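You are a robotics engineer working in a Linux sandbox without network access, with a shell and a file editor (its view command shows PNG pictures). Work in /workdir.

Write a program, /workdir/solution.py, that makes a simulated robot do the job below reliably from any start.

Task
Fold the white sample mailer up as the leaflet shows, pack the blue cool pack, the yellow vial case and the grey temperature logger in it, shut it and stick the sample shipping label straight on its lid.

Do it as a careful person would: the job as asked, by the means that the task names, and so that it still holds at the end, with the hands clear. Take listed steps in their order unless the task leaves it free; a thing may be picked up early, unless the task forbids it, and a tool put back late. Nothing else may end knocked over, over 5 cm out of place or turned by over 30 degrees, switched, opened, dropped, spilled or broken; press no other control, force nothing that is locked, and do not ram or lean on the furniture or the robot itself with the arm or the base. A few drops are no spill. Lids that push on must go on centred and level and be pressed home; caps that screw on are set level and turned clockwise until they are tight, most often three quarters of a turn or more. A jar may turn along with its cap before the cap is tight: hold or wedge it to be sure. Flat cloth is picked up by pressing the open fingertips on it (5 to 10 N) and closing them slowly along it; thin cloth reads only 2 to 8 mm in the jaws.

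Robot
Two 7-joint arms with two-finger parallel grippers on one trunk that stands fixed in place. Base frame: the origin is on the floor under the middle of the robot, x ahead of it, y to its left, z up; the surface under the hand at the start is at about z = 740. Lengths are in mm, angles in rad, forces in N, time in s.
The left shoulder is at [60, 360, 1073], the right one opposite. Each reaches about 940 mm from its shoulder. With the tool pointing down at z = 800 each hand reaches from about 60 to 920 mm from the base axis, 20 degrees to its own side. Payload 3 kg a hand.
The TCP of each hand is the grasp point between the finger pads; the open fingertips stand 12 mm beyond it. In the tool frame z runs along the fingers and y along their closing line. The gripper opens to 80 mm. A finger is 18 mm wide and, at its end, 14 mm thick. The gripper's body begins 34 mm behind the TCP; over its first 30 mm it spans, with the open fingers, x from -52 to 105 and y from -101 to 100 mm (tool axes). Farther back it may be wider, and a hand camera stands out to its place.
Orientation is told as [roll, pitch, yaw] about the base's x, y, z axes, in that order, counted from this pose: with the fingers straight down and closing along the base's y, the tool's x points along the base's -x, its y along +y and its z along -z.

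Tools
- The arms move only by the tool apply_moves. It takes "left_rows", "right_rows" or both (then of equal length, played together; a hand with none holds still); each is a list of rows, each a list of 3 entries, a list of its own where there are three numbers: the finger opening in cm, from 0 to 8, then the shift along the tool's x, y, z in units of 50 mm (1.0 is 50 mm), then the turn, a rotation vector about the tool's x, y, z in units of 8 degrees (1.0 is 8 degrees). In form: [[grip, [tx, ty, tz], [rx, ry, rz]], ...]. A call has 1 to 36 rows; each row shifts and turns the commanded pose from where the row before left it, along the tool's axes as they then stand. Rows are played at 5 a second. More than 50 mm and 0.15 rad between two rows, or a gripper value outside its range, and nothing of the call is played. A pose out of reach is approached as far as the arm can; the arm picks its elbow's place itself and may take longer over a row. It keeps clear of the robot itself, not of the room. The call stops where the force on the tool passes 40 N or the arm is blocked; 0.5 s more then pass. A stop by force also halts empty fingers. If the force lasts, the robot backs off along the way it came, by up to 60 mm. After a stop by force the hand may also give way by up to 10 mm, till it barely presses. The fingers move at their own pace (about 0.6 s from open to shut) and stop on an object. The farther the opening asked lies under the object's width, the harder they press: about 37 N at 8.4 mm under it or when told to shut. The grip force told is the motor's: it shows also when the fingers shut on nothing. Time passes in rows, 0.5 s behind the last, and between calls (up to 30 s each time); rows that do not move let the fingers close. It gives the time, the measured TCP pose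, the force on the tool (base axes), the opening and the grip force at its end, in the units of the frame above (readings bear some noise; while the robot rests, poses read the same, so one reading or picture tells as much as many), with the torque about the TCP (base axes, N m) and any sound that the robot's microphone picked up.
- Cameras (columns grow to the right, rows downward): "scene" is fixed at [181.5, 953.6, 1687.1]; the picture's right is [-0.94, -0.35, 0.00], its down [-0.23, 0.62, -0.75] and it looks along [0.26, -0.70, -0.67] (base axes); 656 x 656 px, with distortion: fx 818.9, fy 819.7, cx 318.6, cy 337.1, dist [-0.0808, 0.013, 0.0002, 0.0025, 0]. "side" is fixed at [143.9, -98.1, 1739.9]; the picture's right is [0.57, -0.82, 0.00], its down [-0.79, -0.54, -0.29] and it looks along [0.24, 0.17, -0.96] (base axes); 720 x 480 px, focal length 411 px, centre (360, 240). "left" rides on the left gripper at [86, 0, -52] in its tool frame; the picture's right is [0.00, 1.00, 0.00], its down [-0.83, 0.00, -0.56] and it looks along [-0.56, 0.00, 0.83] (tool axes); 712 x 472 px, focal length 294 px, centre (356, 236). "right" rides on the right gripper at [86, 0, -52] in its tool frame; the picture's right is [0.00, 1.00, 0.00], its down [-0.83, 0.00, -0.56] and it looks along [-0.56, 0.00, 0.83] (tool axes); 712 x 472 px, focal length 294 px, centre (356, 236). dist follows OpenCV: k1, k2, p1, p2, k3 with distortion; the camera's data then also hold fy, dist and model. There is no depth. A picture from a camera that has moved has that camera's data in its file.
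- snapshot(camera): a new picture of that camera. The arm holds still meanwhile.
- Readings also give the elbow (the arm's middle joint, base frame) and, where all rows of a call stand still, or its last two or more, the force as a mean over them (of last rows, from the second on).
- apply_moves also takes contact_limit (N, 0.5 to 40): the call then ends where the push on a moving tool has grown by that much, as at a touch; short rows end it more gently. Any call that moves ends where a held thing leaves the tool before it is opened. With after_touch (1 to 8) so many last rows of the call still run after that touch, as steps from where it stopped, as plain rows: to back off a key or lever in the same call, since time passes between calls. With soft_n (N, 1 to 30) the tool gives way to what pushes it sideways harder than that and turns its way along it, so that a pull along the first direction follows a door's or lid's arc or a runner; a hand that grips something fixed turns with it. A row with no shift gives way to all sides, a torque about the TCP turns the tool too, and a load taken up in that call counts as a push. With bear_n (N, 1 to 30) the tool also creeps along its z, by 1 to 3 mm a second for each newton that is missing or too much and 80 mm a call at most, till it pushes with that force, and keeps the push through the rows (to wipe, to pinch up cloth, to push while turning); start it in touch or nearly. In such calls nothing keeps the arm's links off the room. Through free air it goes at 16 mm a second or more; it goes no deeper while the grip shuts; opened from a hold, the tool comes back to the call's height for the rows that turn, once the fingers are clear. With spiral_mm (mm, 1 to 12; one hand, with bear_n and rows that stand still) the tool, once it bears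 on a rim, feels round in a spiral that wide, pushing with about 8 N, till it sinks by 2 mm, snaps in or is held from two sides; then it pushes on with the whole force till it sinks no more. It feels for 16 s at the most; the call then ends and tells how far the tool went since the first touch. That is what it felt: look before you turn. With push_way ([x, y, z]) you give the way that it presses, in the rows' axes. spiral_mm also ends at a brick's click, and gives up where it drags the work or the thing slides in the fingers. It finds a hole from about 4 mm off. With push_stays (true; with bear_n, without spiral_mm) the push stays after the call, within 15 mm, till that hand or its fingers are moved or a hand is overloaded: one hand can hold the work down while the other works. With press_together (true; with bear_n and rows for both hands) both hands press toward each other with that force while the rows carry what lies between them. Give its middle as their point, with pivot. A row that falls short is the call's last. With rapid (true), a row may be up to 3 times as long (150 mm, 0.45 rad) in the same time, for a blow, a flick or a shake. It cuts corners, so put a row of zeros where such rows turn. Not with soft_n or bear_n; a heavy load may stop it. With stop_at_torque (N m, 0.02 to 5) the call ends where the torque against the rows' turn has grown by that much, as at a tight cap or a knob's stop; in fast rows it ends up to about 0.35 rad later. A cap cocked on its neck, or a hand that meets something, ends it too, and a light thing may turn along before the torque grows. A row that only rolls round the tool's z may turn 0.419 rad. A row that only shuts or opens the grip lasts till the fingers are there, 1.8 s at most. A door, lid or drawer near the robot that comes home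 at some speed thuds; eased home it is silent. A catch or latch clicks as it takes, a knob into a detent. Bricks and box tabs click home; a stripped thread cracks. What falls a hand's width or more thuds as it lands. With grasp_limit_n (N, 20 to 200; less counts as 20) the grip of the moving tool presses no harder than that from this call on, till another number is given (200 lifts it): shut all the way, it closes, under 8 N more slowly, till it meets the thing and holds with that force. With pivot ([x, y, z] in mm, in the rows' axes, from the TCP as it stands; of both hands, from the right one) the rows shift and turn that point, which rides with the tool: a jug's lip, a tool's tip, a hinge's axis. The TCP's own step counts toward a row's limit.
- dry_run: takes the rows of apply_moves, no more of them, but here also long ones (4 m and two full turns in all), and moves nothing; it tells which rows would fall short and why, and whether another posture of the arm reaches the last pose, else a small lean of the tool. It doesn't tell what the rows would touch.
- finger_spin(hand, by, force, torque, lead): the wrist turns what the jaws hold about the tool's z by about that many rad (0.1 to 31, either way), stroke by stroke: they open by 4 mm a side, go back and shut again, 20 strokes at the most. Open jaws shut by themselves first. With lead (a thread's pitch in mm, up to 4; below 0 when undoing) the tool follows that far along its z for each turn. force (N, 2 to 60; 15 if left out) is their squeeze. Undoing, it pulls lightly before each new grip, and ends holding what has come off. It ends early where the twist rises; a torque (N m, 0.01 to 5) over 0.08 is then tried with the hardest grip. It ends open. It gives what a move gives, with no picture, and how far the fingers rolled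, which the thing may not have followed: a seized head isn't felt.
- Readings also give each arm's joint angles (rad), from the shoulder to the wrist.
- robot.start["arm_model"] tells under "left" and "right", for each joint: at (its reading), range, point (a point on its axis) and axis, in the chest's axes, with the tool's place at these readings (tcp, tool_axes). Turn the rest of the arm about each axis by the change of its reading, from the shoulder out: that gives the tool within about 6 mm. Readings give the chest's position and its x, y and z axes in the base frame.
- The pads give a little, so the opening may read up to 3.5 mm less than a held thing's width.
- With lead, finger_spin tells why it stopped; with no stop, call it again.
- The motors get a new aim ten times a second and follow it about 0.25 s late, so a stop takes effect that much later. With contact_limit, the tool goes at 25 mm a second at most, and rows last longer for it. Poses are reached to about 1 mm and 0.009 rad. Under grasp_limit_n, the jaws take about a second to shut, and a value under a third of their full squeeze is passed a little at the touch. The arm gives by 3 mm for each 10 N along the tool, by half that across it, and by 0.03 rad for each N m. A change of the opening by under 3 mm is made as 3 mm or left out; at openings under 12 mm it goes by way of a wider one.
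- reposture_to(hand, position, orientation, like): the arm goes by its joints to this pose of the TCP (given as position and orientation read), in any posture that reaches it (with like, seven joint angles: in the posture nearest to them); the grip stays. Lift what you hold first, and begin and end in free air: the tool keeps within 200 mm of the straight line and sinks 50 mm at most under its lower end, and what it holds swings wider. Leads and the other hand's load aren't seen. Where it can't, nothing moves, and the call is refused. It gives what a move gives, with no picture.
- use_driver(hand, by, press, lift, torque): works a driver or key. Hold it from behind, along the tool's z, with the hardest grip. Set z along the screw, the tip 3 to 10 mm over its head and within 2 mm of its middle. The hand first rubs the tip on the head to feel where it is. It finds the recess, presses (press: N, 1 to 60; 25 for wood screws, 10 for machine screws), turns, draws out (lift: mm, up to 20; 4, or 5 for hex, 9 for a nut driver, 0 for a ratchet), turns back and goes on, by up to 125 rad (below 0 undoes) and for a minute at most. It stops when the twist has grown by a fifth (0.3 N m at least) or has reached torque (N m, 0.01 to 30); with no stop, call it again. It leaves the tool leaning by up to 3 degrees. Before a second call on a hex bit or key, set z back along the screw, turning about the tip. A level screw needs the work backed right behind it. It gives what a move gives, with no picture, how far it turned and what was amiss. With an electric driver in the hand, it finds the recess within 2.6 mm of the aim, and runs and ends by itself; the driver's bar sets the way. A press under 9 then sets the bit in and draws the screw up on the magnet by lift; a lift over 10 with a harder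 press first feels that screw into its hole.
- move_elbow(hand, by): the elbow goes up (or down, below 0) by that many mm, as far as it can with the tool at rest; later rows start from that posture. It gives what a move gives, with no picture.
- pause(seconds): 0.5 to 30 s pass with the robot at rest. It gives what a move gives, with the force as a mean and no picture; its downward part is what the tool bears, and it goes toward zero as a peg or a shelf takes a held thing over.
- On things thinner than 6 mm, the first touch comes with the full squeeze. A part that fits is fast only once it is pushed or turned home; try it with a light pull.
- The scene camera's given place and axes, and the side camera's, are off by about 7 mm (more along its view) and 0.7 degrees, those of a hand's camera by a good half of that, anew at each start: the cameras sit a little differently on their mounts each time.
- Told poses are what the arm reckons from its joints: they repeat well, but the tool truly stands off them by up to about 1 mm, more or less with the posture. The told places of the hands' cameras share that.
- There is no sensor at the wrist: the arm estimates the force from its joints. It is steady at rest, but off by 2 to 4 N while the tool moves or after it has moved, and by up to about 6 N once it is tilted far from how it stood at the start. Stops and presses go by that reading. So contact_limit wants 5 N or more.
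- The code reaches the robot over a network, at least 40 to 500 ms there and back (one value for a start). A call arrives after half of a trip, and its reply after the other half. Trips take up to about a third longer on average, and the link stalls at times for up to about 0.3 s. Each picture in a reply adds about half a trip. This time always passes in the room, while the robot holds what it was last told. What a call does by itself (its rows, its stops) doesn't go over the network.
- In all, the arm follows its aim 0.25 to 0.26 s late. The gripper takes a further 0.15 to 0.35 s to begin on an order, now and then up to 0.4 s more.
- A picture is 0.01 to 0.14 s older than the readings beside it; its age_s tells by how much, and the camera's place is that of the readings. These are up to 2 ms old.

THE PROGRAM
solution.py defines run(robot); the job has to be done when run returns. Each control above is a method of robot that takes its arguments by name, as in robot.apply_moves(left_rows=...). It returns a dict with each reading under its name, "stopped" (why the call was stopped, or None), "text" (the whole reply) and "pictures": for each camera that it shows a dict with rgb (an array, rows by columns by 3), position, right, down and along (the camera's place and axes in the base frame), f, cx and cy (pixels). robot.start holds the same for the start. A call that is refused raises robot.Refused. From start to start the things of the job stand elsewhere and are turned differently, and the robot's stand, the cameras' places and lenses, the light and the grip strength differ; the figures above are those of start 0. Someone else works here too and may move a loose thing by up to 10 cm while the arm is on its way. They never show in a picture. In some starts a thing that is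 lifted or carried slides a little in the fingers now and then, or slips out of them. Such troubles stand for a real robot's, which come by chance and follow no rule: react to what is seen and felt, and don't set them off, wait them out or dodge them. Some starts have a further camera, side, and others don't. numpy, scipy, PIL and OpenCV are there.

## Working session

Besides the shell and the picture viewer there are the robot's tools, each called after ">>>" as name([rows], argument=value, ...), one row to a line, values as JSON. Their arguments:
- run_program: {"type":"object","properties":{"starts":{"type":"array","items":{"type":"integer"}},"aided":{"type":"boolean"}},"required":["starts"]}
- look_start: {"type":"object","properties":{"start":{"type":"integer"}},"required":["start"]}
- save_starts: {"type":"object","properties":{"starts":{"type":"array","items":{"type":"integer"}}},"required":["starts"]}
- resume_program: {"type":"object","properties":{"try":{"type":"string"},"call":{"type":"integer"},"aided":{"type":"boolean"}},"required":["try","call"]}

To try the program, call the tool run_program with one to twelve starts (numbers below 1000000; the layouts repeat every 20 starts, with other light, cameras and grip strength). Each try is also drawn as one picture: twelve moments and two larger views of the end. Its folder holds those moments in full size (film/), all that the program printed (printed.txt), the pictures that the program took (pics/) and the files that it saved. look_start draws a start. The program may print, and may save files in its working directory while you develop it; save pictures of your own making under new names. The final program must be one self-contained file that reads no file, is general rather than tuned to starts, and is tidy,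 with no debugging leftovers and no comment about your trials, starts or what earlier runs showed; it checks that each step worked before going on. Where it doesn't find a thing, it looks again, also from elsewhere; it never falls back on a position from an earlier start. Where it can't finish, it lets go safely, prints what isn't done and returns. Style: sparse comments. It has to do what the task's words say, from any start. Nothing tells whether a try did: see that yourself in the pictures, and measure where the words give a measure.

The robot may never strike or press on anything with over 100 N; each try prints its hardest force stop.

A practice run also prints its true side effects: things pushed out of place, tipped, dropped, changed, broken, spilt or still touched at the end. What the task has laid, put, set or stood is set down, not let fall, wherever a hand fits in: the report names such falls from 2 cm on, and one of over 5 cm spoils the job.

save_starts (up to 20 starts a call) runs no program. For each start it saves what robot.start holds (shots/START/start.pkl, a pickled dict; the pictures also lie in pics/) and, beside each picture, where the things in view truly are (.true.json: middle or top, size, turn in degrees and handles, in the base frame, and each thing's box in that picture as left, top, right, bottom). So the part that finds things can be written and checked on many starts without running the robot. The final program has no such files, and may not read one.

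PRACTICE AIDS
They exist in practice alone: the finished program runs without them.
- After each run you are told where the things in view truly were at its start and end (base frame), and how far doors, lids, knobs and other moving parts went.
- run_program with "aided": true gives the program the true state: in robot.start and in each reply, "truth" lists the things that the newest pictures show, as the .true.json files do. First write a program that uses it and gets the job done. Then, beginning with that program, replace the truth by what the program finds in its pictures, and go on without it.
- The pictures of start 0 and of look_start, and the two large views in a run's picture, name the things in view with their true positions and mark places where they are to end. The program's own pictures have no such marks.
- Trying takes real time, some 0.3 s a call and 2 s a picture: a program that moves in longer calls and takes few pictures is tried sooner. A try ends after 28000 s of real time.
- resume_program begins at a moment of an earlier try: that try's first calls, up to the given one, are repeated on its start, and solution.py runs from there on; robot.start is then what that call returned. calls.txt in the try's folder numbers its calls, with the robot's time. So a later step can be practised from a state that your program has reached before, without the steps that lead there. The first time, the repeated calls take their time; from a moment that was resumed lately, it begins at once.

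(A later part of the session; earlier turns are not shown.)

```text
truly, at the start (base frame, mm): white sample mailer middle [470.0, 37.0, 741.0], turned -108.0 degrees; blue cool pack middle [681.0, 200.0, 748.0], turned -9.0 degrees; white sample mailer inside top [473.0, 36.0, 743.0], turned -108.0 degrees; yellow vial case middle [581.0, 329.0, 749.0], turned -15.0 degrees; grey temperature logger middle [475.0, -452.0, 748.0], turned -126.0 degrees; sample shipping label middle [591.0, -346.0, 815.0], turned -115.0 degrees; white sample mailer left wall top middle [517.0, 185.0, 741.0], turned to 0.0 degrees (shut 90.0, open 0.0); white sample mailer left inner wall middle [527.0, 215.0, 741.0], turned to 0.0 degrees (shut 90.0, open 0.0); white sample mailer left outer wall middle [507.0, 154.0, 741.0], turned to -0.0 degrees (shut 90.0, open 0.0); label feeder middle [630.0, -364.0, 777.0], turned -115.0 degrees; white sample mailer left front ear middle [424.0, 172.0, 741.0], turned to -0.0 degrees (shut 90.0, open 0.0); white sample mailer left back ear middle [585.0, 121.0, 741.0], turned to 0.0 degrees (shut 90.0, open 0.0); white sample mailer right lid wing middle [600.0, -113.0, 741.0], turned to 0.0 degrees (shut 90.0, open 0.0); white sample mailer front wall middle [388.0, 63.0, 741.0], turned to 0.0 degrees (shut 90.0, open 0.0); white sample mailer back wall middle [551.0, 11.0, 741.0], turned to -0.0 degrees (shut 90.0, open 0.0); white sample mailer right back ear middle [515.0, -98.0, 741.0], turned to 0.0 degrees (shut 90.0, open 0.0)
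truly, at the end (base frame, mm): white sample mailer middle [506.0, 23.0, 741.0], turned -89.0 degrees; blue cool pack middle [509.0, 67.0, 751.0], turned -1.0 degrees; white sample mailer inside top [510.0, 23.0, 743.0], turned -89.0 degrees; grey temperature logger middle [506.0, 22.0, 751.0], turned -179.0 degrees; sample shipping label middle [503.0, 4.0, 799.0], turned -89.0 degrees; white sample mailer left wall top middle [505.0, 113.0, 799.0], turned to 90.8 degrees (shut 90.0, open 0.0); white sample mailer right wall top middle [507.0, -67.0, 800.0], turned to 89.5 degrees (shut 90.0, open 0.0); white sample mailer left lid wing middle [506.0, 101.0, 776.0], turned to 99.0 degrees (shut 90.0, open 0.0); white sample mailer right lid wing middle [507.0, -58.0, 776.0], turned to 93.8 degrees (shut 90.0, open 0.0); white sample mailer left outer wall middle [505.0, 116.0, 771.0], turned to 89.5 degrees (shut 90.0, open 0.0); white sample mailer left front ear middle [473.0, 113.0, 769.0], turned to 89.5 degrees (shut 90.0, open 0.0); white sample mailer right outer wall middle [507.0, -71.0, 771.0], turned to 89.5 degrees (shut 90.0, open 0.0); white sample mailer left inner wall middle [505.0, 109.0, 771.0], turned to 88.5 degrees (shut 90.0, open 0.0); white sample mailer right front ear middle [475.0, -68.0, 769.0], turned to 89.5 degrees (shut 90.0, open 0.0); white sample mailer right inner wall middle [507.0, -64.0, 771.0], turned to 89.8 degrees (shut 90.0, open 0.0); white sample mailer left back ear middle [536.0, 113.0, 769.0], turned to 89.5 degrees (shut 90.0, open 0.0)
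truly, parts that move: white sample mailer left wall top turns from 90 (shut) to 0 (open) degrees: 0 at the start, 0 to 98.7 on the way, 90.8 at the end; white sample mailer left inner wall turns from 90 (shut) to 0 (open) degrees: 0 at the start, 0 to 111.1 on the way, 88.5 at the end; white sample mailer left outer wall turns from 90 (shut) to 0 (open) degrees: -0 at the start, -0 to 90.4 on the way, 89.5 at the end; white sample mailer left front ear turns from 90 (shut) to 0 (open) degrees: -0 at the start, -0.3 to 146.5 on the way, 89.5 at the end; white sample mailer left back ear turns from 90 (shut) to 0 (open) degrees: 0 at the start, -1.9 to 143.4 on the way, 89.5 at the end; white sample mailer right lid wing turns from 90 (shut) to 0 (open) degrees: 0 at the start, -1.6 to 158.2 on the way, 93.8 at the end; white sample mailer front wall turns from 90 (shut) to 0 (open) degrees: 0 at the start, 0 to 128.9 on the way, 89.4 at the end; white sample mailer back wall turns from 90 (shut) to 0 (open) degrees: -0 at the start, -0 to 91.3 on the way, 90.9 at the end
DONE

start 168: the program ran to its end; ended at 1207 s after 608 calls; force stops 1, the hardest at 40 N; side effects: none; picture: runs/106_start168/film.png
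truly, at the start (base frame, mm): white sample mailer middle [559.0, -40.0, 741.0], turned -116.0 degrees; blue cool pack middle [605.0, 255.0, 748.0], turned 138.0 degrees; white sample mailer inside top [563.0, -42.0, 743.0], turned -116.0 degrees; yellow vial case middle [744.0, 270.0, 749.0], turned -115.0 degrees; grey temperature logger middle [578.0, -400.0, 748.0], turned -96.0 degrees; sample shipping label middle [683.0, -377.0, 815.0], turned -75.0 degrees; white sample mailer right inner wall middle [479.0, -208.0, 741.0], turned to 0.0 degrees (shut 90.0, open 0.0); white sample mailer right wall top middle [492.0, -180.0, 741.0], turned to 0.0 degrees (shut 90.0, open 0.0); white sample mailer right back ear middle [586.0, -180.0, 741.0], turned to 0.0 degrees (shut 90.0, open 0.0); white sample mailer right outer wall middle [506.0, -150.0, 741.0], turned to -0.0 degrees (shut 90.0, open 0.0); white sample mailer right lid wing middle [668.0, -206.0, 741.0], turned to 0.0 degrees (shut 90.0, open 0.0); white sample mailer right front ear middle [434.0, -107.0, 741.0], turned to -0.0 degrees (shut 90.0, open 0.0); label feeder middle [724.0, -366.0, 777.0], turned -75.0 degrees; white sample mailer back wall middle [636.0, -77.0, 741.0], turned to -0.0 degrees (shut 90.0, open 0.0); white sample mailer lid middle [712.0, -113.0, 741.0], turned to -0.0 degrees (shut 90.0, open 0.0); white sample mailer front wall middle [482.0, -3.0, 741.0], turned to 0.0 degrees (shut 90.0, open 0.0)
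truly, at the end (base frame, mm): white sample mailer middle [502.0, 9.0, 741.0], turned -91.0 degrees; blue cool pack middle [501.0, 53.0, 751.0], turned 178.0 degrees; white sample mailer inside top [506.0, 9.0, 743.0], turned -91.0 degrees; yellow vial case middle [496.0, -39.0, 752.0], turned 179.0 degrees; grey temperature logger middle [501.0, 6.0, 751.0], turned 179.0 degrees; sample shipping label middle [498.0, -13.0, 799.0], turned -91.0 degrees; white sample mailer left wall top middle [504.0, 99.0, 800.0], turned to 90.3 degrees (shut 90.0, open 0.0); white sample mailer right wall top middle [500.0, -81.0, 800.0], turned to 89.9 degrees (shut 90.0, open 0.0); white sample mailer left lid wing middle [504.0, 87.0, 776.0], turned to 99.8 degrees (shut 90.0, open 0.0); white sample mailer left outer wall middle [504.0, 102.0, 771.0], turned to 89.5 degrees (shut 90.0, open 0.0); white sample mailer left front ear middle [472.0, 100.0, 769.0], turned to 89.5 degrees (shut 90.0, open 0.0); white sample mailer left inner wall middle [504.0, 95.0, 771.0], turned to 89.0 degrees (shut 90.0, open 0.0); white sample mailer right lid wing middle [501.0, -71.0, 776.0], turned to 95.7 degrees (shut 90.0, open 0.0); white sample mailer right outer wall middle [500.0, -85.0, 771.0], turned to 89.5 degrees (shut 90.0, open 0.0); white sample mailer right front ear middle [468.0, -80.0, 769.0], turned to 89.5 degrees (shut 90.0, open 0.0); white sample mailer right inner wall middle [500.0, -77.0, 771.0], turned to 89.4 degrees (shut 90.0, open 0.0)
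truly, parts that move: white sample mailer right inner wall turns from 90 (shut) to 0 (open) degrees: 0 at the start, 0 to 107 on the way, 89.4 at the end; white sample mailer right wall top turns from 90 (shut) to 0 (open) degrees: 0 at the start, -0.2 to 98.8 on the way, 89.9 at the end; white sample mailer right back ear turns from 90 (shut) to 0 (open) degrees: 0 at the start, -2.1 to 142.6 on the way, 89.5 at the end; white sample mailer right outer wall turns from 90 (shut) to 0 (open) degrees: -0 at the start, -0 to 90.4 on the way, 89.5 at the end; white sample mailer right lid wing turns from 90 (shut) to 0 (open) degrees: 0 at the start, 0 to 160.9 on the way, 95.7 at the end; white sample mailer right front ear turns from 90 (shut) to 0 (open) degrees: -0 at the start, -0 to 144.1 on the way, 89.5 at the end; white sample mailer back wall turns from 90 (shut) to 0 (open) degrees: -0 at the start, -0 to 91.3 on the way, 90.9 at the end; white sample mailer lid turns from 90 (shut) to 0 (open) degrees: -0 at the start, -2 to 91.5 on the way, 91.5 at the end
DONE

start 170: the program ran to its end; ended at 1261 s after 538 calls; force stops 0; side effects: none; picture: runs/106_start170/film.png
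truly, at the start (base frame, mm): white sample mailer middle [484.0, -27.0, 741.0], turned -63.0 degrees; blue cool pack middle [489.0, 347.0, 748.0], turned 166.0 degrees; white sample mailer inside top [487.0, -26.0, 743.0], turned -63.0 degrees; yellow vial case middle [658.0, 286.0, 749.0], turned -74.0 degrees; grey temperature logger middle [479.0, -288.0, 748.0], turned -115.0 degrees; sample shipping label middle [661.0, -286.0, 815.0], turned -67.0 degrees; label feeder middle [701.0, -269.0, 777.0], turned -67.0 degrees; white sample mailer right inner wall middle [568.0, -194.0, 741.0], turned to 0.0 degrees (shut 90.0, open 0.0); white sample mailer right wall top middle [554.0, -166.0, 741.0], turned to 0.0 degrees (shut 90.0, open 0.0); white sample mailer right outer wall middle [539.0, -137.0, 741.0], turned to -0.0 degrees (shut 90.0, open 0.0); white sample mailer right front ear middle [460.0, -168.0, 741.0], turned to -0.0 degrees (shut 90.0, open 0.0); white sample mailer right back ear middle [611.0, -92.0, 741.0], turned to 0.0 degrees (shut 90.0, open 0.0); white sample mailer right lid wing middle [683.0, -43.0, 741.0], turned to 0.0 degrees (shut 90.0, open 0.0); white sample mailer left back ear middle [507.0, 113.0, 741.0], turned to 0.0 degrees (shut 90.0, open 0.0); white sample mailer left lid wing middle [589.0, 141.0, 741.0], turned to 0.0 degrees (shut 90.0, open 0.0); white sample mailer left inner wall middle [400.0, 139.0, 741.0], turned to 0.0 degrees (shut 90.0, open 0.0)
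truly, at the end (base frame, mm): white sample mailer middle [552.0, 127.0, 741.0], turned -89.0 degrees; white sample mailer inside top [556.0, 127.0, 743.0], turned -89.0 degrees; yellow vial case middle [549.0, 80.0, 752.0], turned 1.0 degrees; grey temperature logger middle [549.0, 127.0, 751.0], turned -179.0 degrees; sample shipping label middle [549.0, 104.0, 799.0], turned -90.0 degrees; white sample mailer left wall top middle [550.0, 218.0, 800.0], turned to 89.7 degrees (shut 90.0, open 0.0); white sample mailer right wall top middle [553.0, 37.0, 800.0], turned to 87.9 degrees (shut 90.0, open 0.0); white sample mailer left lid wing middle [551.0, 206.0, 776.0], turned to 99.8 degrees (shut 90.0, open 0.0); white sample mailer left outer wall middle [550.0, 221.0, 771.0], turned to 89.5 degrees (shut 90.0, open 0.0); white sample mailer left front ear middle [518.0, 217.0, 769.0], turned to 89.5 degrees (shut 90.0, open 0.0); white sample mailer right lid wing middle [553.0, 47.0, 776.0], turned to 94.3 degrees (shut 90.0, open 0.0); white sample mailer left inner wall middle [550.0, 214.0, 771.0], turned to 89.6 degrees (shut 90.0, open 0.0); white sample mailer right outer wall middle [553.0, 34.0, 771.0], turned to 89.5 degrees (shut 90.0, open 0.0); white sample mailer right front ear middle [521.0, 37.0, 769.0], turned to 89.5 degrees (shut 90.0, open 0.0); white sample mailer right inner wall middle [553.0, 41.0, 771.0], turned to 91.3 degrees (shut 90.0, open 0.0); white sample mailer left back ear middle [581.0, 218.0, 769.0], turned to 89.5 degrees (shut 90.0, open 0.0)
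truly, parts that move: white sample mailer right inner wall turns from 90 (shut) to 0 (open) degrees: 0 at the start, 0 to 109.3 on the way, 91.3 at the end; white sample mailer right wall top turns from 90 (shut) to 0 (open) degrees: 0 at the start, -0.3 to 98.9 on the way, 87.9 at the end; white sample mailer right outer wall turns from 90 (shut) to 0 (open) degrees: -0 at the start, -0 to 90.5 on the way, 89.5 at the end; white sample mailer right front ear turns from 90 (shut) to 0 (open) degrees: -0 at the start, -0 to 146.5 on the way, 89.5 at the end; white sample mailer right back ear turns from 90 (shut) to 0 (open) degrees: 0 at the start, -1.7 to 145.7 on the way, 89.5 at the end; white sample mailer right lid wing turns from 90 (shut) to 0 (open) degrees: 0 at the start, 0 to 158.7 on the way, 94.3 at the end; white sample mailer left back ear turns from 90 (shut) to 0 (open) degrees: 0 at the start, -1.7 to 143 on the way, 89.5 at the end; white sample mailer left lid wing turns from 90 (shut) to 0 (open) degrees: 0 at the start, 0 to 172 on the way, 99.8 at the end
DONE

start 175: the program ran to its end; ended at 1194 s after 519 calls; force stops 0; side effects: none; picture: runs/106_start175/film.png
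truly, at the start (base frame, mm): white sample mailer middle [542.0, -59.0, 741.0], turned -105.0 degrees; blue cool pack middle [492.0, 252.0, 748.0], turned -171.0 degrees; white sample mailer inside top [546.0, -60.0, 743.0], turned -105.0 degrees; yellow vial case middle [753.0, 144.0, 749.0], turned 7.0 degrees; grey temperature logger middle [512.0, -347.0, 748.0], turned 4.0 degrees; sample shipping label middle [775.0, -297.0, 815.0], turned -116.0 degrees; white sample mailer left inner wall middle [590.0, 122.0, 741.0], turned to 0.0 degrees (shut 90.0, open 0.0); white sample mailer left wall top middle [582.0, 91.0, 741.0], turned to 0.0 degrees (shut 90.0, open 0.0); white sample mailer left front ear middle [490.0, 74.0, 741.0], turned to -0.0 degrees (shut 90.0, open 0.0); white sample mailer left outer wall middle [574.0, 60.0, 741.0], turned to -0.0 degrees (shut 90.0, open 0.0); white sample mailer right back ear middle [594.0, -191.0, 741.0], turned to 0.0 degrees (shut 90.0, open 0.0); white sample mailer right inner wall middle [494.0, -239.0, 741.0], turned to 0.0 degrees (shut 90.0, open 0.0); white sample mailer right wall top middle [502.0, -208.0, 741.0], turned to 0.0 degrees (shut 90.0, open 0.0); white sample mailer right outer wall middle [511.0, -177.0, 741.0], turned to -0.0 degrees (shut 90.0, open 0.0); white sample mailer right lid wing middle [680.0, -202.0, 741.0], turned to 0.0 degrees (shut 90.0, open 0.0); white sample mailer left back ear middle [653.0, 31.0, 741.0], turned to 0.0 degrees (shut 90.0, open 0.0)
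truly, at the end (base frame, mm): white sample mailer middle [495.0, 0.0, 741.0], turned -88.0 degrees; blue cool pack middle [493.0, 45.0, 751.0], turned -178.0 degrees; white sample mailer inside top [499.0, 0.0, 743.0], turned -88.0 degrees; yellow vial case middle [496.0, -48.0, 752.0], turned 3.0 degrees; grey temperature logger middle [496.0, -1.0, 751.0], turned 2.0 degrees; sample shipping label middle [485.0, -22.0, 798.0], turned -89.0 degrees; white sample mailer left wall top middle [492.0, 90.0, 799.0], turned to 91.1 degrees (shut 90.0, open 0.0); white sample mailer right wall top middle [498.0, -91.0, 800.0], turned to 89.4 degrees (shut 90.0, open 0.0); white sample mailer left lid wing middle [493.0, 78.0, 776.0], turned to 100.2 degrees (shut 90.0, open 0.0); white sample mailer left outer wall middle [492.0, 93.0, 771.0], turned to 89.5 degrees (shut 90.0, open 0.0); white sample mailer left front ear middle [460.0, 89.0, 769.0], turned to 89.5 degrees (shut 90.0, open 0.0); white sample mailer right lid wing middle [498.0, -80.0, 776.0], turned to 95.4 degrees (shut 90.0, open 0.0); white sample mailer left inner wall middle [492.0, 86.0, 771.0], turned to 88.2 degrees (shut 90.0, open 0.0); white sample mailer right outer wall middle [498.0, -94.0, 771.0], turned to 89.5 degrees (shut 90.0, open 0.0); white sample mailer right front ear middle [466.0, -91.0, 769.0], turned to 89.5 degrees (shut 90.0, open 0.0); white sample mailer right inner wall middle [498.0, -87.0, 771.0], turned to 89.9 degrees (shut 90.0, open 0.0)
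truly, parts that move: white sample mailer left inner wall turns from 90 (shut) to 0 (open) degrees: 0 at the start, 0 to 102.3 on the way, 88.2 at the end; white sample mailer left wall top turns from 90 (shut) to 0 (open) degrees: 0 at the start, 0 to 98.7 on the way, 91.1 at the end; white sample mailer left front ear turns from 90 (shut) to 0 (open) degrees: -0 at the start, -0 to 145 on the way, 89.5 at the end; white sample mailer left outer wall turns from 90 (shut) to 0 (open) degrees: -0 at the start, -0 to 90.4 on the way, 89.5 at the end; white sample mailer right back ear turns from 90 (shut) to 0 (open) degrees: 0 at the start, -1.7 to 143.6 on the way, 89.5 at the end; white sample mailer right inner wall turns from 90 (shut) to 0 (open) degrees: 0 at the start, 0 to 110.3 on the way, 89.9 at the end; white sample mailer right wall top turns from 90 (shut) to 0 (open) degrees: 0 at the start, -0.2 to 99.4 on the way, 89.4 at the end; white sample mailer right outer wall turns from 90 (shut) to 0 (open) degrees: -0 at the start, -0 to 90.5 on the way, 89.5 at the end
DONE

start 177: the program ran to its end; ended at 1137 s after 564 calls; force stops 0; side effects: none; picture: runs/106_start177/film.png
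truly, at the start (base frame, mm): white sample mailer middle [437.0, 33.0, 741.0], turned -90.0 degrees; blue cool pack middle [693.0, 344.0, 748.0], turned 105.0 degrees; white sample mailer inside top [441.0, 33.0, 743.0], turned -90.0 degrees; yellow vial case middle [604.0, 224.0, 749.0], turned 27.0 degrees; grey temperature logger middle [412.0, -343.0, 748.0], turned 36.0 degrees; sample shipping label middle [666.0, -287.0, 815.0], turned -73.0 degrees; white sample mailer left lid wing middle [608.0, 136.0, 741.0], turned to 0.0 degrees (shut 90.0, open 0.0); white sample mailer left back ear middle [522.0, 148.0, 741.0], turned to 0.0 degrees (shut 90.0, open 0.0); white sample mailer left wall top middle [438.0, 188.0, 741.0], turned to 0.0 degrees (shut 90.0, open 0.0); white sample mailer left inner wall middle [438.0, 220.0, 741.0], turned to 0.0 degrees (shut 90.0, open 0.0); white sample mailer left outer wall middle [438.0, 156.0, 741.0], turned to -0.0 degrees (shut 90.0, open 0.0); label feeder middle [707.0, -274.0, 777.0], turned -73.0 degrees; white sample mailer lid middle [607.0, 33.0, 741.0], turned to -0.0 degrees (shut 90.0, open 0.0); white sample mailer back wall middle [523.0, 33.0, 741.0], turned to -0.0 degrees (shut 90.0, open 0.0); white sample mailer tuck flap middle [687.0, 33.0, 741.0], turned to -0.0 degrees (shut 90.0, open 0.0); white sample mailer left front ear middle [353.0, 148.0, 741.0], turned to -0.0 degrees (shut 90.0, open 0.0)
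truly, at the end (base frame, mm): white sample mailer middle [556.0, 112.0, 741.0], turned -91.0 degrees; blue cool pack middle [553.0, 156.0, 751.0], turned 178.0 degrees; white sample mailer inside top [560.0, 112.0, 743.0], turned -91.0 degrees; yellow vial case middle [554.0, 60.0, 752.0], turned 0.0 degrees; grey temperature logger middle [556.0, 110.0, 751.0], turned -1.0 degrees; sample shipping label middle [552.0, 94.0, 799.0], turned -91.0 degrees; white sample mailer left wall top middle [557.0, 202.0, 800.0], turned to 89.5 degrees (shut 90.0, open 0.0); white sample mailer right wall top middle [555.0, 22.0, 800.0], turned to 90.5 degrees (shut 90.0, open 0.0); white sample mailer left lid wing middle [557.0, 190.0, 776.0], turned to 99.5 degrees (shut 90.0, open 0.0); white sample mailer right lid wing middle [556.0, 32.0, 776.0], turned to 94.8 degrees (shut 90.0, open 0.0); white sample mailer left outer wall middle [557.0, 206.0, 771.0], turned to 89.5 degrees (shut 90.0, open 0.0); white sample mailer left front ear middle [525.0, 202.0, 769.0], turned to 89.5 degrees (shut 90.0, open 0.0); white sample mailer right outer wall middle [555.0, 18.0, 771.0], turned to 89.5 degrees (shut 90.0, open 0.0); white sample mailer left inner wall middle [557.0, 198.0, 771.0], turned to 89.8 degrees (shut 90.0, open 0.0); white sample mailer right inner wall middle [555.0, 26.0, 771.0], turned to 88.8 degrees (shut 90.0, open 0.0); white sample mailer left back ear middle [588.0, 202.0, 769.0], turned to 89.5 degrees (shut 90.0, open 0.0)
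truly, parts that move: white sample mailer left lid wing turns from 90 (shut) to 0 (open) degrees: 0 at the start, 0 to 172 on the way, 99.5 at the end; white sample mailer left back ear turns from 90 (shut) to 0 (open) degrees: 0 at the start, -1.7 to 146.2 on the way, 89.5 at the end; white sample mailer left wall top turns from 90 (shut) to 0 (open) degrees: 0 at the start, 0 to 98.7 on the way, 89.5 at the end; white sample mailer left inner wall turns from 90 (shut) to 0 (open) degrees: 0 at the start, 0 to 109.4 on the way, 89.8 at the end; white sample mailer left outer wall turns from 90 (shut) to 0 (open) degrees: -0 at the start, -0 to 90.2 on the way, 89.5 at the end; white sample mailer lid turns from 90 (shut) to 0 (open) degrees: -0 at the start, -1.8 to 91.5 on the way, 91.5 at the end; white sample mailer back wall turns from 90 (shut) to 0 (open) degrees: -0 at the start, -0 to 91.3 on the way, 90.9 at the end; white sample mailer tuck flap turns from 90 (shut) to 0 (open) degrees: -0 at the start, -0 to 112.4 on the way, 88 at the end
DONE

start 179: the program ran to its end; ended at 1268 s after 538 calls; force stops 1, the hardest at 40 N; side effects: none; picture: runs/106_start179/film.png
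truly, at the start (base frame, mm): white sample mailer middle [460.0, -79.0, 741.0], turned -113.0 degrees; blue cool pack middle [451.0, 214.0, 748.0], turned -174.0 degrees; white sample mailer inside top [463.0, -81.0, 743.0], turned -113.0 degrees; yellow vial case middle [619.0, 245.0, 749.0], turned 21.0 degrees; grey temperature logger middle [472.0, -433.0, 748.0], turned -126.0 degrees; sample shipping label middle [618.0, -394.0, 815.0], turned -78.0 degrees; label feeder middle [660.0, -385.0, 777.0], turned -78.0 degrees; white sample mailer right lid wing middle [576.0, -241.0, 741.0], turned to 0.0 degrees (shut 90.0, open 0.0); white sample mailer right back ear middle [492.0, -218.0, 741.0], turned to 0.0 degrees (shut 90.0, open 0.0); white sample mailer right inner wall middle [386.0, -251.0, 741.0], turned to 0.0 degrees (shut 90.0, open 0.0); white sample mailer right wall top middle [399.0, -222.0, 741.0], turned to 0.0 degrees (shut 90.0, open 0.0); white sample mailer right outer wall middle [411.0, -192.0, 741.0], turned to -0.0 degrees (shut 90.0, open 0.0); white sample mailer lid middle [615.0, -146.0, 741.0], turned to -0.0 degrees (shut 90.0, open 0.0); white sample mailer back wall middle [538.0, -113.0, 741.0], turned to -0.0 degrees (shut 90.0, open 0.0); white sample mailer tuck flap middle [689.0, -177.0, 741.0], turned to -0.0 degrees (shut 90.0, open 0.0); white sample mailer left inner wall middle [533.0, 93.0, 741.0], turned to 0.0 degrees (shut 90.0, open 0.0)
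truly, at the end (base frame, mm): white sample mailer middle [489.0, -8.0, 741.0], turned -89.0 degrees; blue cool pack middle [490.0, 23.0, 751.0], turned 179.0 degrees; white sample mailer inside top [493.0, -8.0, 743.0], turned -89.0 degrees; yellow vial case middle [487.0, -61.0, 752.0], turned -2.0 degrees; grey temperature logger middle [488.0, -20.0, 751.0], turned 179.0 degrees; sample shipping label middle [485.0, -29.0, 799.0], turned -89.0 degrees; white sample mailer left wall top middle [488.0, 82.0, 799.0], turned to 93.4 degrees (shut 90.0, open 0.0); white sample mailer right wall top middle [490.0, -98.0, 799.0], turned to 90.5 degrees (shut 90.0, open 0.0); white sample mailer left lid wing middle [488.0, 70.0, 776.0], turned to 101.2 degrees (shut 90.0, open 0.0); white sample mailer left outer wall middle [488.0, 85.0, 771.0], turned to 89.5 degrees (shut 90.0, open 0.0); white sample mailer right lid wing middle [490.0, -89.0, 776.0], turned to 94.4 degrees (shut 90.0, open 0.0); white sample mailer left front ear middle [456.0, 81.0, 769.0], turned to 89.5 degrees (shut 90.0, open 0.0); white sample mailer right outer wall middle [490.0, -102.0, 771.0], turned to 89.5 degrees (shut 90.0, open 0.0); white sample mailer left inner wall middle [488.0, 78.0, 771.0], turned to 85.9 degrees (shut 90.0, open 0.0); white sample mailer right front ear middle [458.0, -99.0, 769.0], turned to 89.5 degrees (shut 90.0, open 0.0); white sample mailer right inner wall middle [490.0, -95.0, 771.0], turned to 88.8 degrees (shut 90.0, open 0.0)
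truly, parts that move: white sample mailer right lid wing turns from 90 (shut) to 0 (open) degrees: 0 at the start, -0.6 to 159 on the way, 94.4 at the end; white sample mailer right back ear turns from 90 (shut) to 0 (open) degrees: 0 at the start, -1.7 to 146.6 on the way, 89.5 at the end; white sample mailer right inner wall turns from 90 (shut) to 0 (open) degrees: 0 at the start, 0 to 109 on the way, 88.8 at the end; white sample mailer right wall top turns from 90 (shut) to 0 (open) degrees: 0 at the start, -0.2 to 98.6 on the way, 90.5 at the end; white sample mailer right outer wall turns from 90 (shut) to 0 (open) degrees: -0 at the start, -0 to 90.4 on the way, 89.5 at the end; white sample mailer lid turns from 90 (shut) to 0 (open) degrees: -0 at the start, -2.7 to 91.5 on the way, 91.5 at the end; white sample mailer back wall turns from 90 (shut) to 0 (open) degrees: -0 at the start, -0 to 91.5 on the way, 90.9 at the end; white sample mailer tuck flap turns from 90 (shut) to 0 (open) degrees: -0 at the start, -0 to 114.3 on the way, 88 at the end
DONE

start 173: the program ran to its end; ended at 1184 s after 577 calls; force stops 0; side effects: none; picture: runs/106_start173/film.png
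truly, at the start (base frame, mm): white sample mailer middle [505.0, -28.0, 741.0], turned -120.0 degrees; blue cool pack middle [530.0, 316.0, 748.0], turned 46.0 degrees; white sample mailer inside top [508.0, -30.0, 743.0], turned -120.0 degrees; yellow vial case middle [452.0, 208.0, 749.0], turned -48.0 degrees; grey temperature logger middle [471.0, -446.0, 748.0], turned -97.0 degrees; sample shipping label middle [635.0, -350.0, 815.0], turned -67.0 degrees; white sample mailer left inner wall middle [598.0, 134.0, 741.0], turned to 0.0 degrees (shut 90.0, open 0.0); white sample mailer left wall top middle [582.0, 106.0, 741.0], turned to 0.0 degrees (shut 90.0, open 0.0); white sample mailer left front ear middle [489.0, 113.0, 741.0], turned to -0.0 degrees (shut 90.0, open 0.0); white sample mailer left outer wall middle [566.0, 78.0, 741.0], turned to -0.0 degrees (shut 90.0, open 0.0); white sample mailer left back ear middle [635.0, 30.0, 741.0], turned to 0.0 degrees (shut 90.0, open 0.0); white sample mailer front wall middle [431.0, 14.0, 741.0], turned to 0.0 degrees (shut 90.0, open 0.0); white sample mailer right inner wall middle [412.0, -190.0, 741.0], turned to 0.0 degrees (shut 90.0, open 0.0); white sample mailer right wall top middle [428.0, -163.0, 741.0], turned to 0.0 degrees (shut 90.0, open 0.0); white sample mailer right back ear middle [521.0, -170.0, 741.0], turned to 0.0 degrees (shut 90.0, open 0.0); white sample mailer right outer wall middle [444.0, -135.0, 741.0], turned to -0.0 degrees (shut 90.0, open 0.0)
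truly, at the end (base frame, mm): white sample mailer middle [539.0, 55.0, 741.0], turned -90.0 degrees; blue cool pack middle [542.0, 100.0, 751.0], turned -2.0 degrees; white sample mailer inside top [543.0, 55.0, 743.0], turned -90.0 degrees; yellow vial case middle [536.0, 8.0, 752.0], turned 0.0 degrees; grey temperature logger middle [532.0, 55.0, 751.0], turned -180.0 degrees; sample shipping label middle [535.0, 34.0, 799.0], turned -90.0 degrees; white sample mailer left wall top middle [539.0, 145.0, 799.0], turned to 90.5 degrees (shut 90.0, open 0.0); white sample mailer right wall top middle [540.0, -35.0, 800.0], turned to 90.5 degrees (shut 90.0, open 0.0); white sample mailer left lid wing middle [539.0, 134.0, 776.0], turned to 99.2 degrees (shut 90.0, open 0.0); white sample mailer left outer wall middle [538.0, 149.0, 771.0], turned to 89.5 degrees (shut 90.0, open 0.0); white sample mailer right lid wing middle [540.0, -26.0, 776.0], turned to 92.4 degrees (shut 90.0, open 0.0); white sample mailer left front ear middle [507.0, 145.0, 769.0], turned to 89.5 degrees (shut 90.0, open 0.0); white sample mailer left inner wall middle [539.0, 141.0, 771.0], turned to 88.8 degrees (shut 90.0, open 0.0); white sample mailer right outer wall middle [540.0, -39.0, 771.0], turned to 89.5 degrees (shut 90.0, open 0.0); white sample mailer right front ear middle [508.0, -35.0, 769.0], turned to 89.5 degrees (shut 90.0, open 0.0); white sample mailer right inner wall middle [540.0, -31.0, 771.0], turned to 88.8 degrees (shut 90.0, open 0.0)
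truly, parts that move: white sample mailer left inner wall turns from 90 (shut) to 0 (open) degrees: 0 at the start, 0 to 109.9 on the way, 88.8 at the end; white sample mailer left wall top turns from 90 (shut) to 0 (open) degrees: 0 at the start, 0 to 98.6 on the way, 90.5 at the end; white sample mailer left front ear turns from 90 (shut) to 0 (open) degrees: -0 at the start, -0.3 to 146 on the way, 89.5 at the end; white sample mailer left outer wall turns from 90 (shut) to 0 (open) degrees: -0 at the start, -0 to 90.4 on the way, 89.5 at the end; white sample mailer left back ear turns from 90 (shut) to 0 (open) degrees: 0 at the start, -2 to 146.5 on the way, 89.5 at the end; white sample mailer front wall turns from 90 (shut) to 0 (open) degrees: 0 at the start, 0 to 129.7 on the way, 89.4 at the end; white sample mailer right inner wall turns from 90 (shut) to 0 (open) degrees: 0 at the start, 0 to 108.2 on the way, 88.8 at the end; white sample mailer right wall top turns from 90 (shut) to 0 (open) degrees: 0 at the start, -0.3 to 99 on the way, 90.5 at the end
DONE
```

```bash
cd /workdir && ls && cp -r src old/src_106 && wc -l src/*.py && bash sum.sh 106 | head -150
```

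```text
__pycache__
arm.npy
arm.py
c1.py
data.py
dry.json
e1.py
e2.py
e3.py
e4.py
ed.py
eng.py
env.py
exp.py
f1.py
f2.py
f3.py
fake.py
fitarm.py
g1.py
g2.py
geo.py
hw.py
ik.py
k1.py
k2.py
k3.py
k4.py
k5.py
k6.py
last.sh
lay.py
leaf.py
lg.sh
lib0.py
lid.sh
mk.sh
mont.py
old
packshots.pkl
pics
probe.py
probe2.py
probe3.py
q1.py
r.py
r_full.py
r_lid.py
r_shut.py
rect.py
res.py
res2.py
rs.sh
runs
shots
solution.py
sq.py
src
start0
sum.sh
summ.py
t1.py
t10.py
t11.py
t12.py
t13.py
t14.py
t15.py
t16.py
t2.py
t3.py
t4.py
t5.py
t6.py
t7.py
t8.py
t9.py
top.py
v
x1.py
x2.py
  122 src/cell.py
  349 src/core.py
  103 src/dev.py
   38 src/fit.py
  271 src/fold.py
   96 src/job.py
   96 src/label.py
   92 src/lid.py
  173 src/pack.py
  131 src/plan.py
  322 src/sight.py
 1793 total
== runs/106_start149
 |-1:SURVEY 401.7 [518.1 -64.1 246.5] start [494.8 0. -90.] home [529.8 50. -90.]  |0:
  clearing the bench: the fingers missed the vial case
 |1:   76 |2: 76,35 |3: 78,1 |4:  75,72,88,86 |5: 76,72,87,87 |6: 28,86,86 |7: 88,91,90,90,89 lfe:86/76 |8: 14,87,84 27,87,85 |9: 91,90,90,91,88 |10:  |11:  |12:  |13: 1,97 |14: 0,99,50 |15: 92,87 |16: 90 |17: 104
  DONE fly.r1 fly.r6
== runs/106_start152
 |-1:SURVEY 251.5 [388.4 -9.2 -87.2] start [344.6 65. -90.] home [479.6 185. -90.]  |0: |1:   76 |2: 76,37 |3: 78,2 w0.67 |4:  76,73,86,87 |5: 75,72,87,87 |6: 31,86,87 |7: 90,91,91,90,88 |8: 29,85,86 |9: 91,90,89,90,89 |10:  |11:
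  packing the vial case: the load slipped out of the fingers
   |12:
   dry 385 left hand would fall short: row 6, 7, 8, 9 (row 6: the arm would meet the other arm; short by 103.0 mm and 0.105 rad; ano
  |13: 0,97 |14: 1,99,48 |15: 92,88 |16:
   refused 503 reposture_to it found no way there; nothing moved inspect_label lay_label
   refused 505 reposture_to it found no way there; nothing moved inspect_label lay_label
   refused 507 reposture_to it found no way there; nothing moved inspect_label lay_label
 103 |17: 92
  DONE carry.l4 take.r4 pack.r4
== runs/106_start156
 |-1:SURVEY 401.1 [650.4 -53.4 124.8] start [494.2 0. -90.] home [494.2 -20. -90.]  |0: |1:     77 |2: 77,36 |3: 78,2 |4:  77,74,88,88 |5: 77,72,88,87 |6: 29,86,86 |7: 89,91,90,90,88 |8: 28,86,87 |9: 90,90,90,90,88 |10:  |11:  |12:  |13: 1,96 |14: 1,98,49 |15: 92,88 |16: 91 |17: 92
  DONE
== runs/106_start159
 |-1:SURVEY 350.8 [459.3 -79. 246.9] start [443.9 0. -90.] home [493.9 5. -90.]  |0: |1:   77 |2: 76,38 |3: 78,1 |4:  75,73,87,88 |5: 75,73,88,87 |6: 31,87,87 |7: 90,91,90,90,89 |8: 29,87,87 |9: 91,90,90,90,89 |10:
  packing the cool pack: the fingers missed the cool pack
   |11:  |12:  |13: 1,96 |14: 0,97,51 |15: 92,88 |16: 91 |17: 92
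  DONE fly.r6
== runs/106_start160
 |-1:SURVEY 300.4 [462.9 91.8 158.] start [393.4 45. -90.] home [538.4 175. -90.]  |0: |1:    77 |2: 78,38 |3: 78,1 |4:
   ! 172 right hand OOR: row 3 (row 3: joint 6, 7 at its end (1 is at the shoulder); short by 23.0 mm and 0.017 rad)
  78,73,88,86 |5: 78,74,85,89 |6: 29,84,88 |7:
   ! 273 stopped in row 3 (right hand): force at 40 N
 89,90,90,90,88 |8: 27,86,85 |9: 90,90,89,90,88 |10:  |11:
  packing the vial case: the load slipped out of the fingers
   |12:  |13: 1,97 |14: -1,100,49 |15: 92,88 |16: 90 |17: 90
  DONE release.r6 fly.r7
== runs/106_start162
 |-1:SURVEY 350.1 [469.1 37.7 252.2] start [443.2 0. -90.] home [508.2 30. -90.]  |0: |1:   76 |2: 76,36 |3: 78,1 |4:  76,72,86,87 |5: 76,72,87,86 |6: 32,86,86 |7: 90,91,89,89,88 |8: 29,86,87 |9: 91,90,89,89,88 |10:  |11:  |12:  |13: 1,96 |14: 0,97,50 |15: 92,88 |16: 90 |17: 90
  DONE fly.r6 release.r6
== runs/106_start168
 |-1:SURVEY 401.0 [559.2 -40.1 244.6] start [494. 0. -90.] home [499. 10. -90.]  |0: |1:   76 |2: 76,35 |3: 79,1 |4: 76,73,87,86 |5: 75,73,86,86 |6:
   ! 206 stopped in row 19 (left hand): force at 40 N
  creasing the right wall: stopped in row 19 (left hand): force at 40 N
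 24,84,86 |7:  89,90,90,90,88 lfe:86/76 |8: 17,86,85 31,87,87 |9: 89,90,90,91,89 |10:  |11:  |12:
  packing the logger: the fingers missed the logger
   |13: 2,96 |14: 2,97,49 |15: 92,88 |16:
   refused 541 reposture_to it found no way there; nothing moved inspect_label lay_label
 92 |17: 91
  DONE fly.r1
== runs/106_start170
 |-1:SURVEY 301.4 [483.6 -25.9 -63.2] start [394.4 40. -90.] home [554.4 130. -90.]  |0: |1:   76 |2: 76,39 |3: 78,1 |4:  75,73,85,86 |5: 75,73,87,89 |6: 33,86,88 |7: 89,91,90,90,88 |8: 32,84,85 |9: 89,90,89,91,89 |10:  |11:  |12:  |13: 1,95 |14: 1,99,51 |15: 92,88 |16: 90 |17: 90
  DONE
== runs/106_start173
 |-1:SURVEY 351.2 [505.4 -28.8 240.1] start [444.3 0. -90.] home [534.3 60. -90.]  |0: |1:   77 |2: 77,33 |3: 78,1 |4:  76,72,87,86 |5: 76,73,87,88 |6: 28,86,87 |7: 90,91,89,90,88 |8: 24,87,86 |9: 90,91,89,90,88 |10:
  packing the cool pack: the cool pack is not where it was
 
   ! 333 heard: thud
  packing the cool pack: the load slipped out of the fingers
   |11:  |12:  |13: 0,96 |14: -1,98,49 |15: 91,87 |16:
   refused 506 reposture_to it found no way there; nothing moved inspect_label lay_label
   refused 508 reposture_to it found no way there; nothing moved inspect_label lay_label
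   refused 510 reposture_to it found no way there; nothing moved inspect_label lay_label
 88 |17: 91
  DONE fly.r6
== runs/106_start175
 |-1:SURVEY 401.3 [542.2 -58.4 255.1] start [494.3 5. -90.] home [494.3 5. -90.]  |0: |1:   76 |2: 75,38 |3: 78,1 |4: 75,73,87,86 |5: 76,72,86,87 |6: 32,85,86 |7: 90,90,90,90,88 |8: 29,87,86 |9: 90,90,90,90,89 |10:  |11:  |12:  |13: 1,97 |14: 1,99,50 |15: 92,88 |16: 90 |17: 92
  DONE fly.r1
== runs/106_start177
 |-1:SURVEY 350.4 [437.1 33. -90.1] start [443.4 40. -90.] home [558.4 115. -90.]  |0:
  clearing the bench: the fingers missed the vial case
 |1:   76 |2: 76,39 |3: 78,1 |4:
   ! 170 right hand OOR: row 4 (row 4: joint 6, 7 at its end (1 is at the shoulder); short by 35.0 mm and 0.017 rad)
  77,72,88,87 |5: 76,65,80,88 |6: 32,80,88 |7: 89,91,90,89,88 lfe:87/77 rbe:80/90 |8: 28,87,86 |9: 91,90,89,90,89 |10:  |11:  |12:  |13: 0,97 |14: 0,98,51 |15: 93,88 |16: 92 |17: 92
  DONE fly.r1 fly.r6
== runs/106_start179
 |-1:SURVEY 350.7 [459.6 -79.6 246.9] start [443.7 0. -90.] home [493.7 0. -90.]  |0: |1:   76 |2: 76,37 |3: 78,1 |4:  76,72,88,86 |5: 76,72,88,86 |6: 33,87,86 |7: 89,90,89,89,88 |8: 32,87,86 |9: 91,90,90,90,88 |10:  |11:  |12:  |13: 1,97 |14: -0,97,52 |15:
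   ! 447 stopped (right hand): force at 40 N
 92,88 |16:
   refused 471 reposture_to it found no way there; nothing moved inspect_label lay_label
 92 |17: 91
  DONE fly.r6
```

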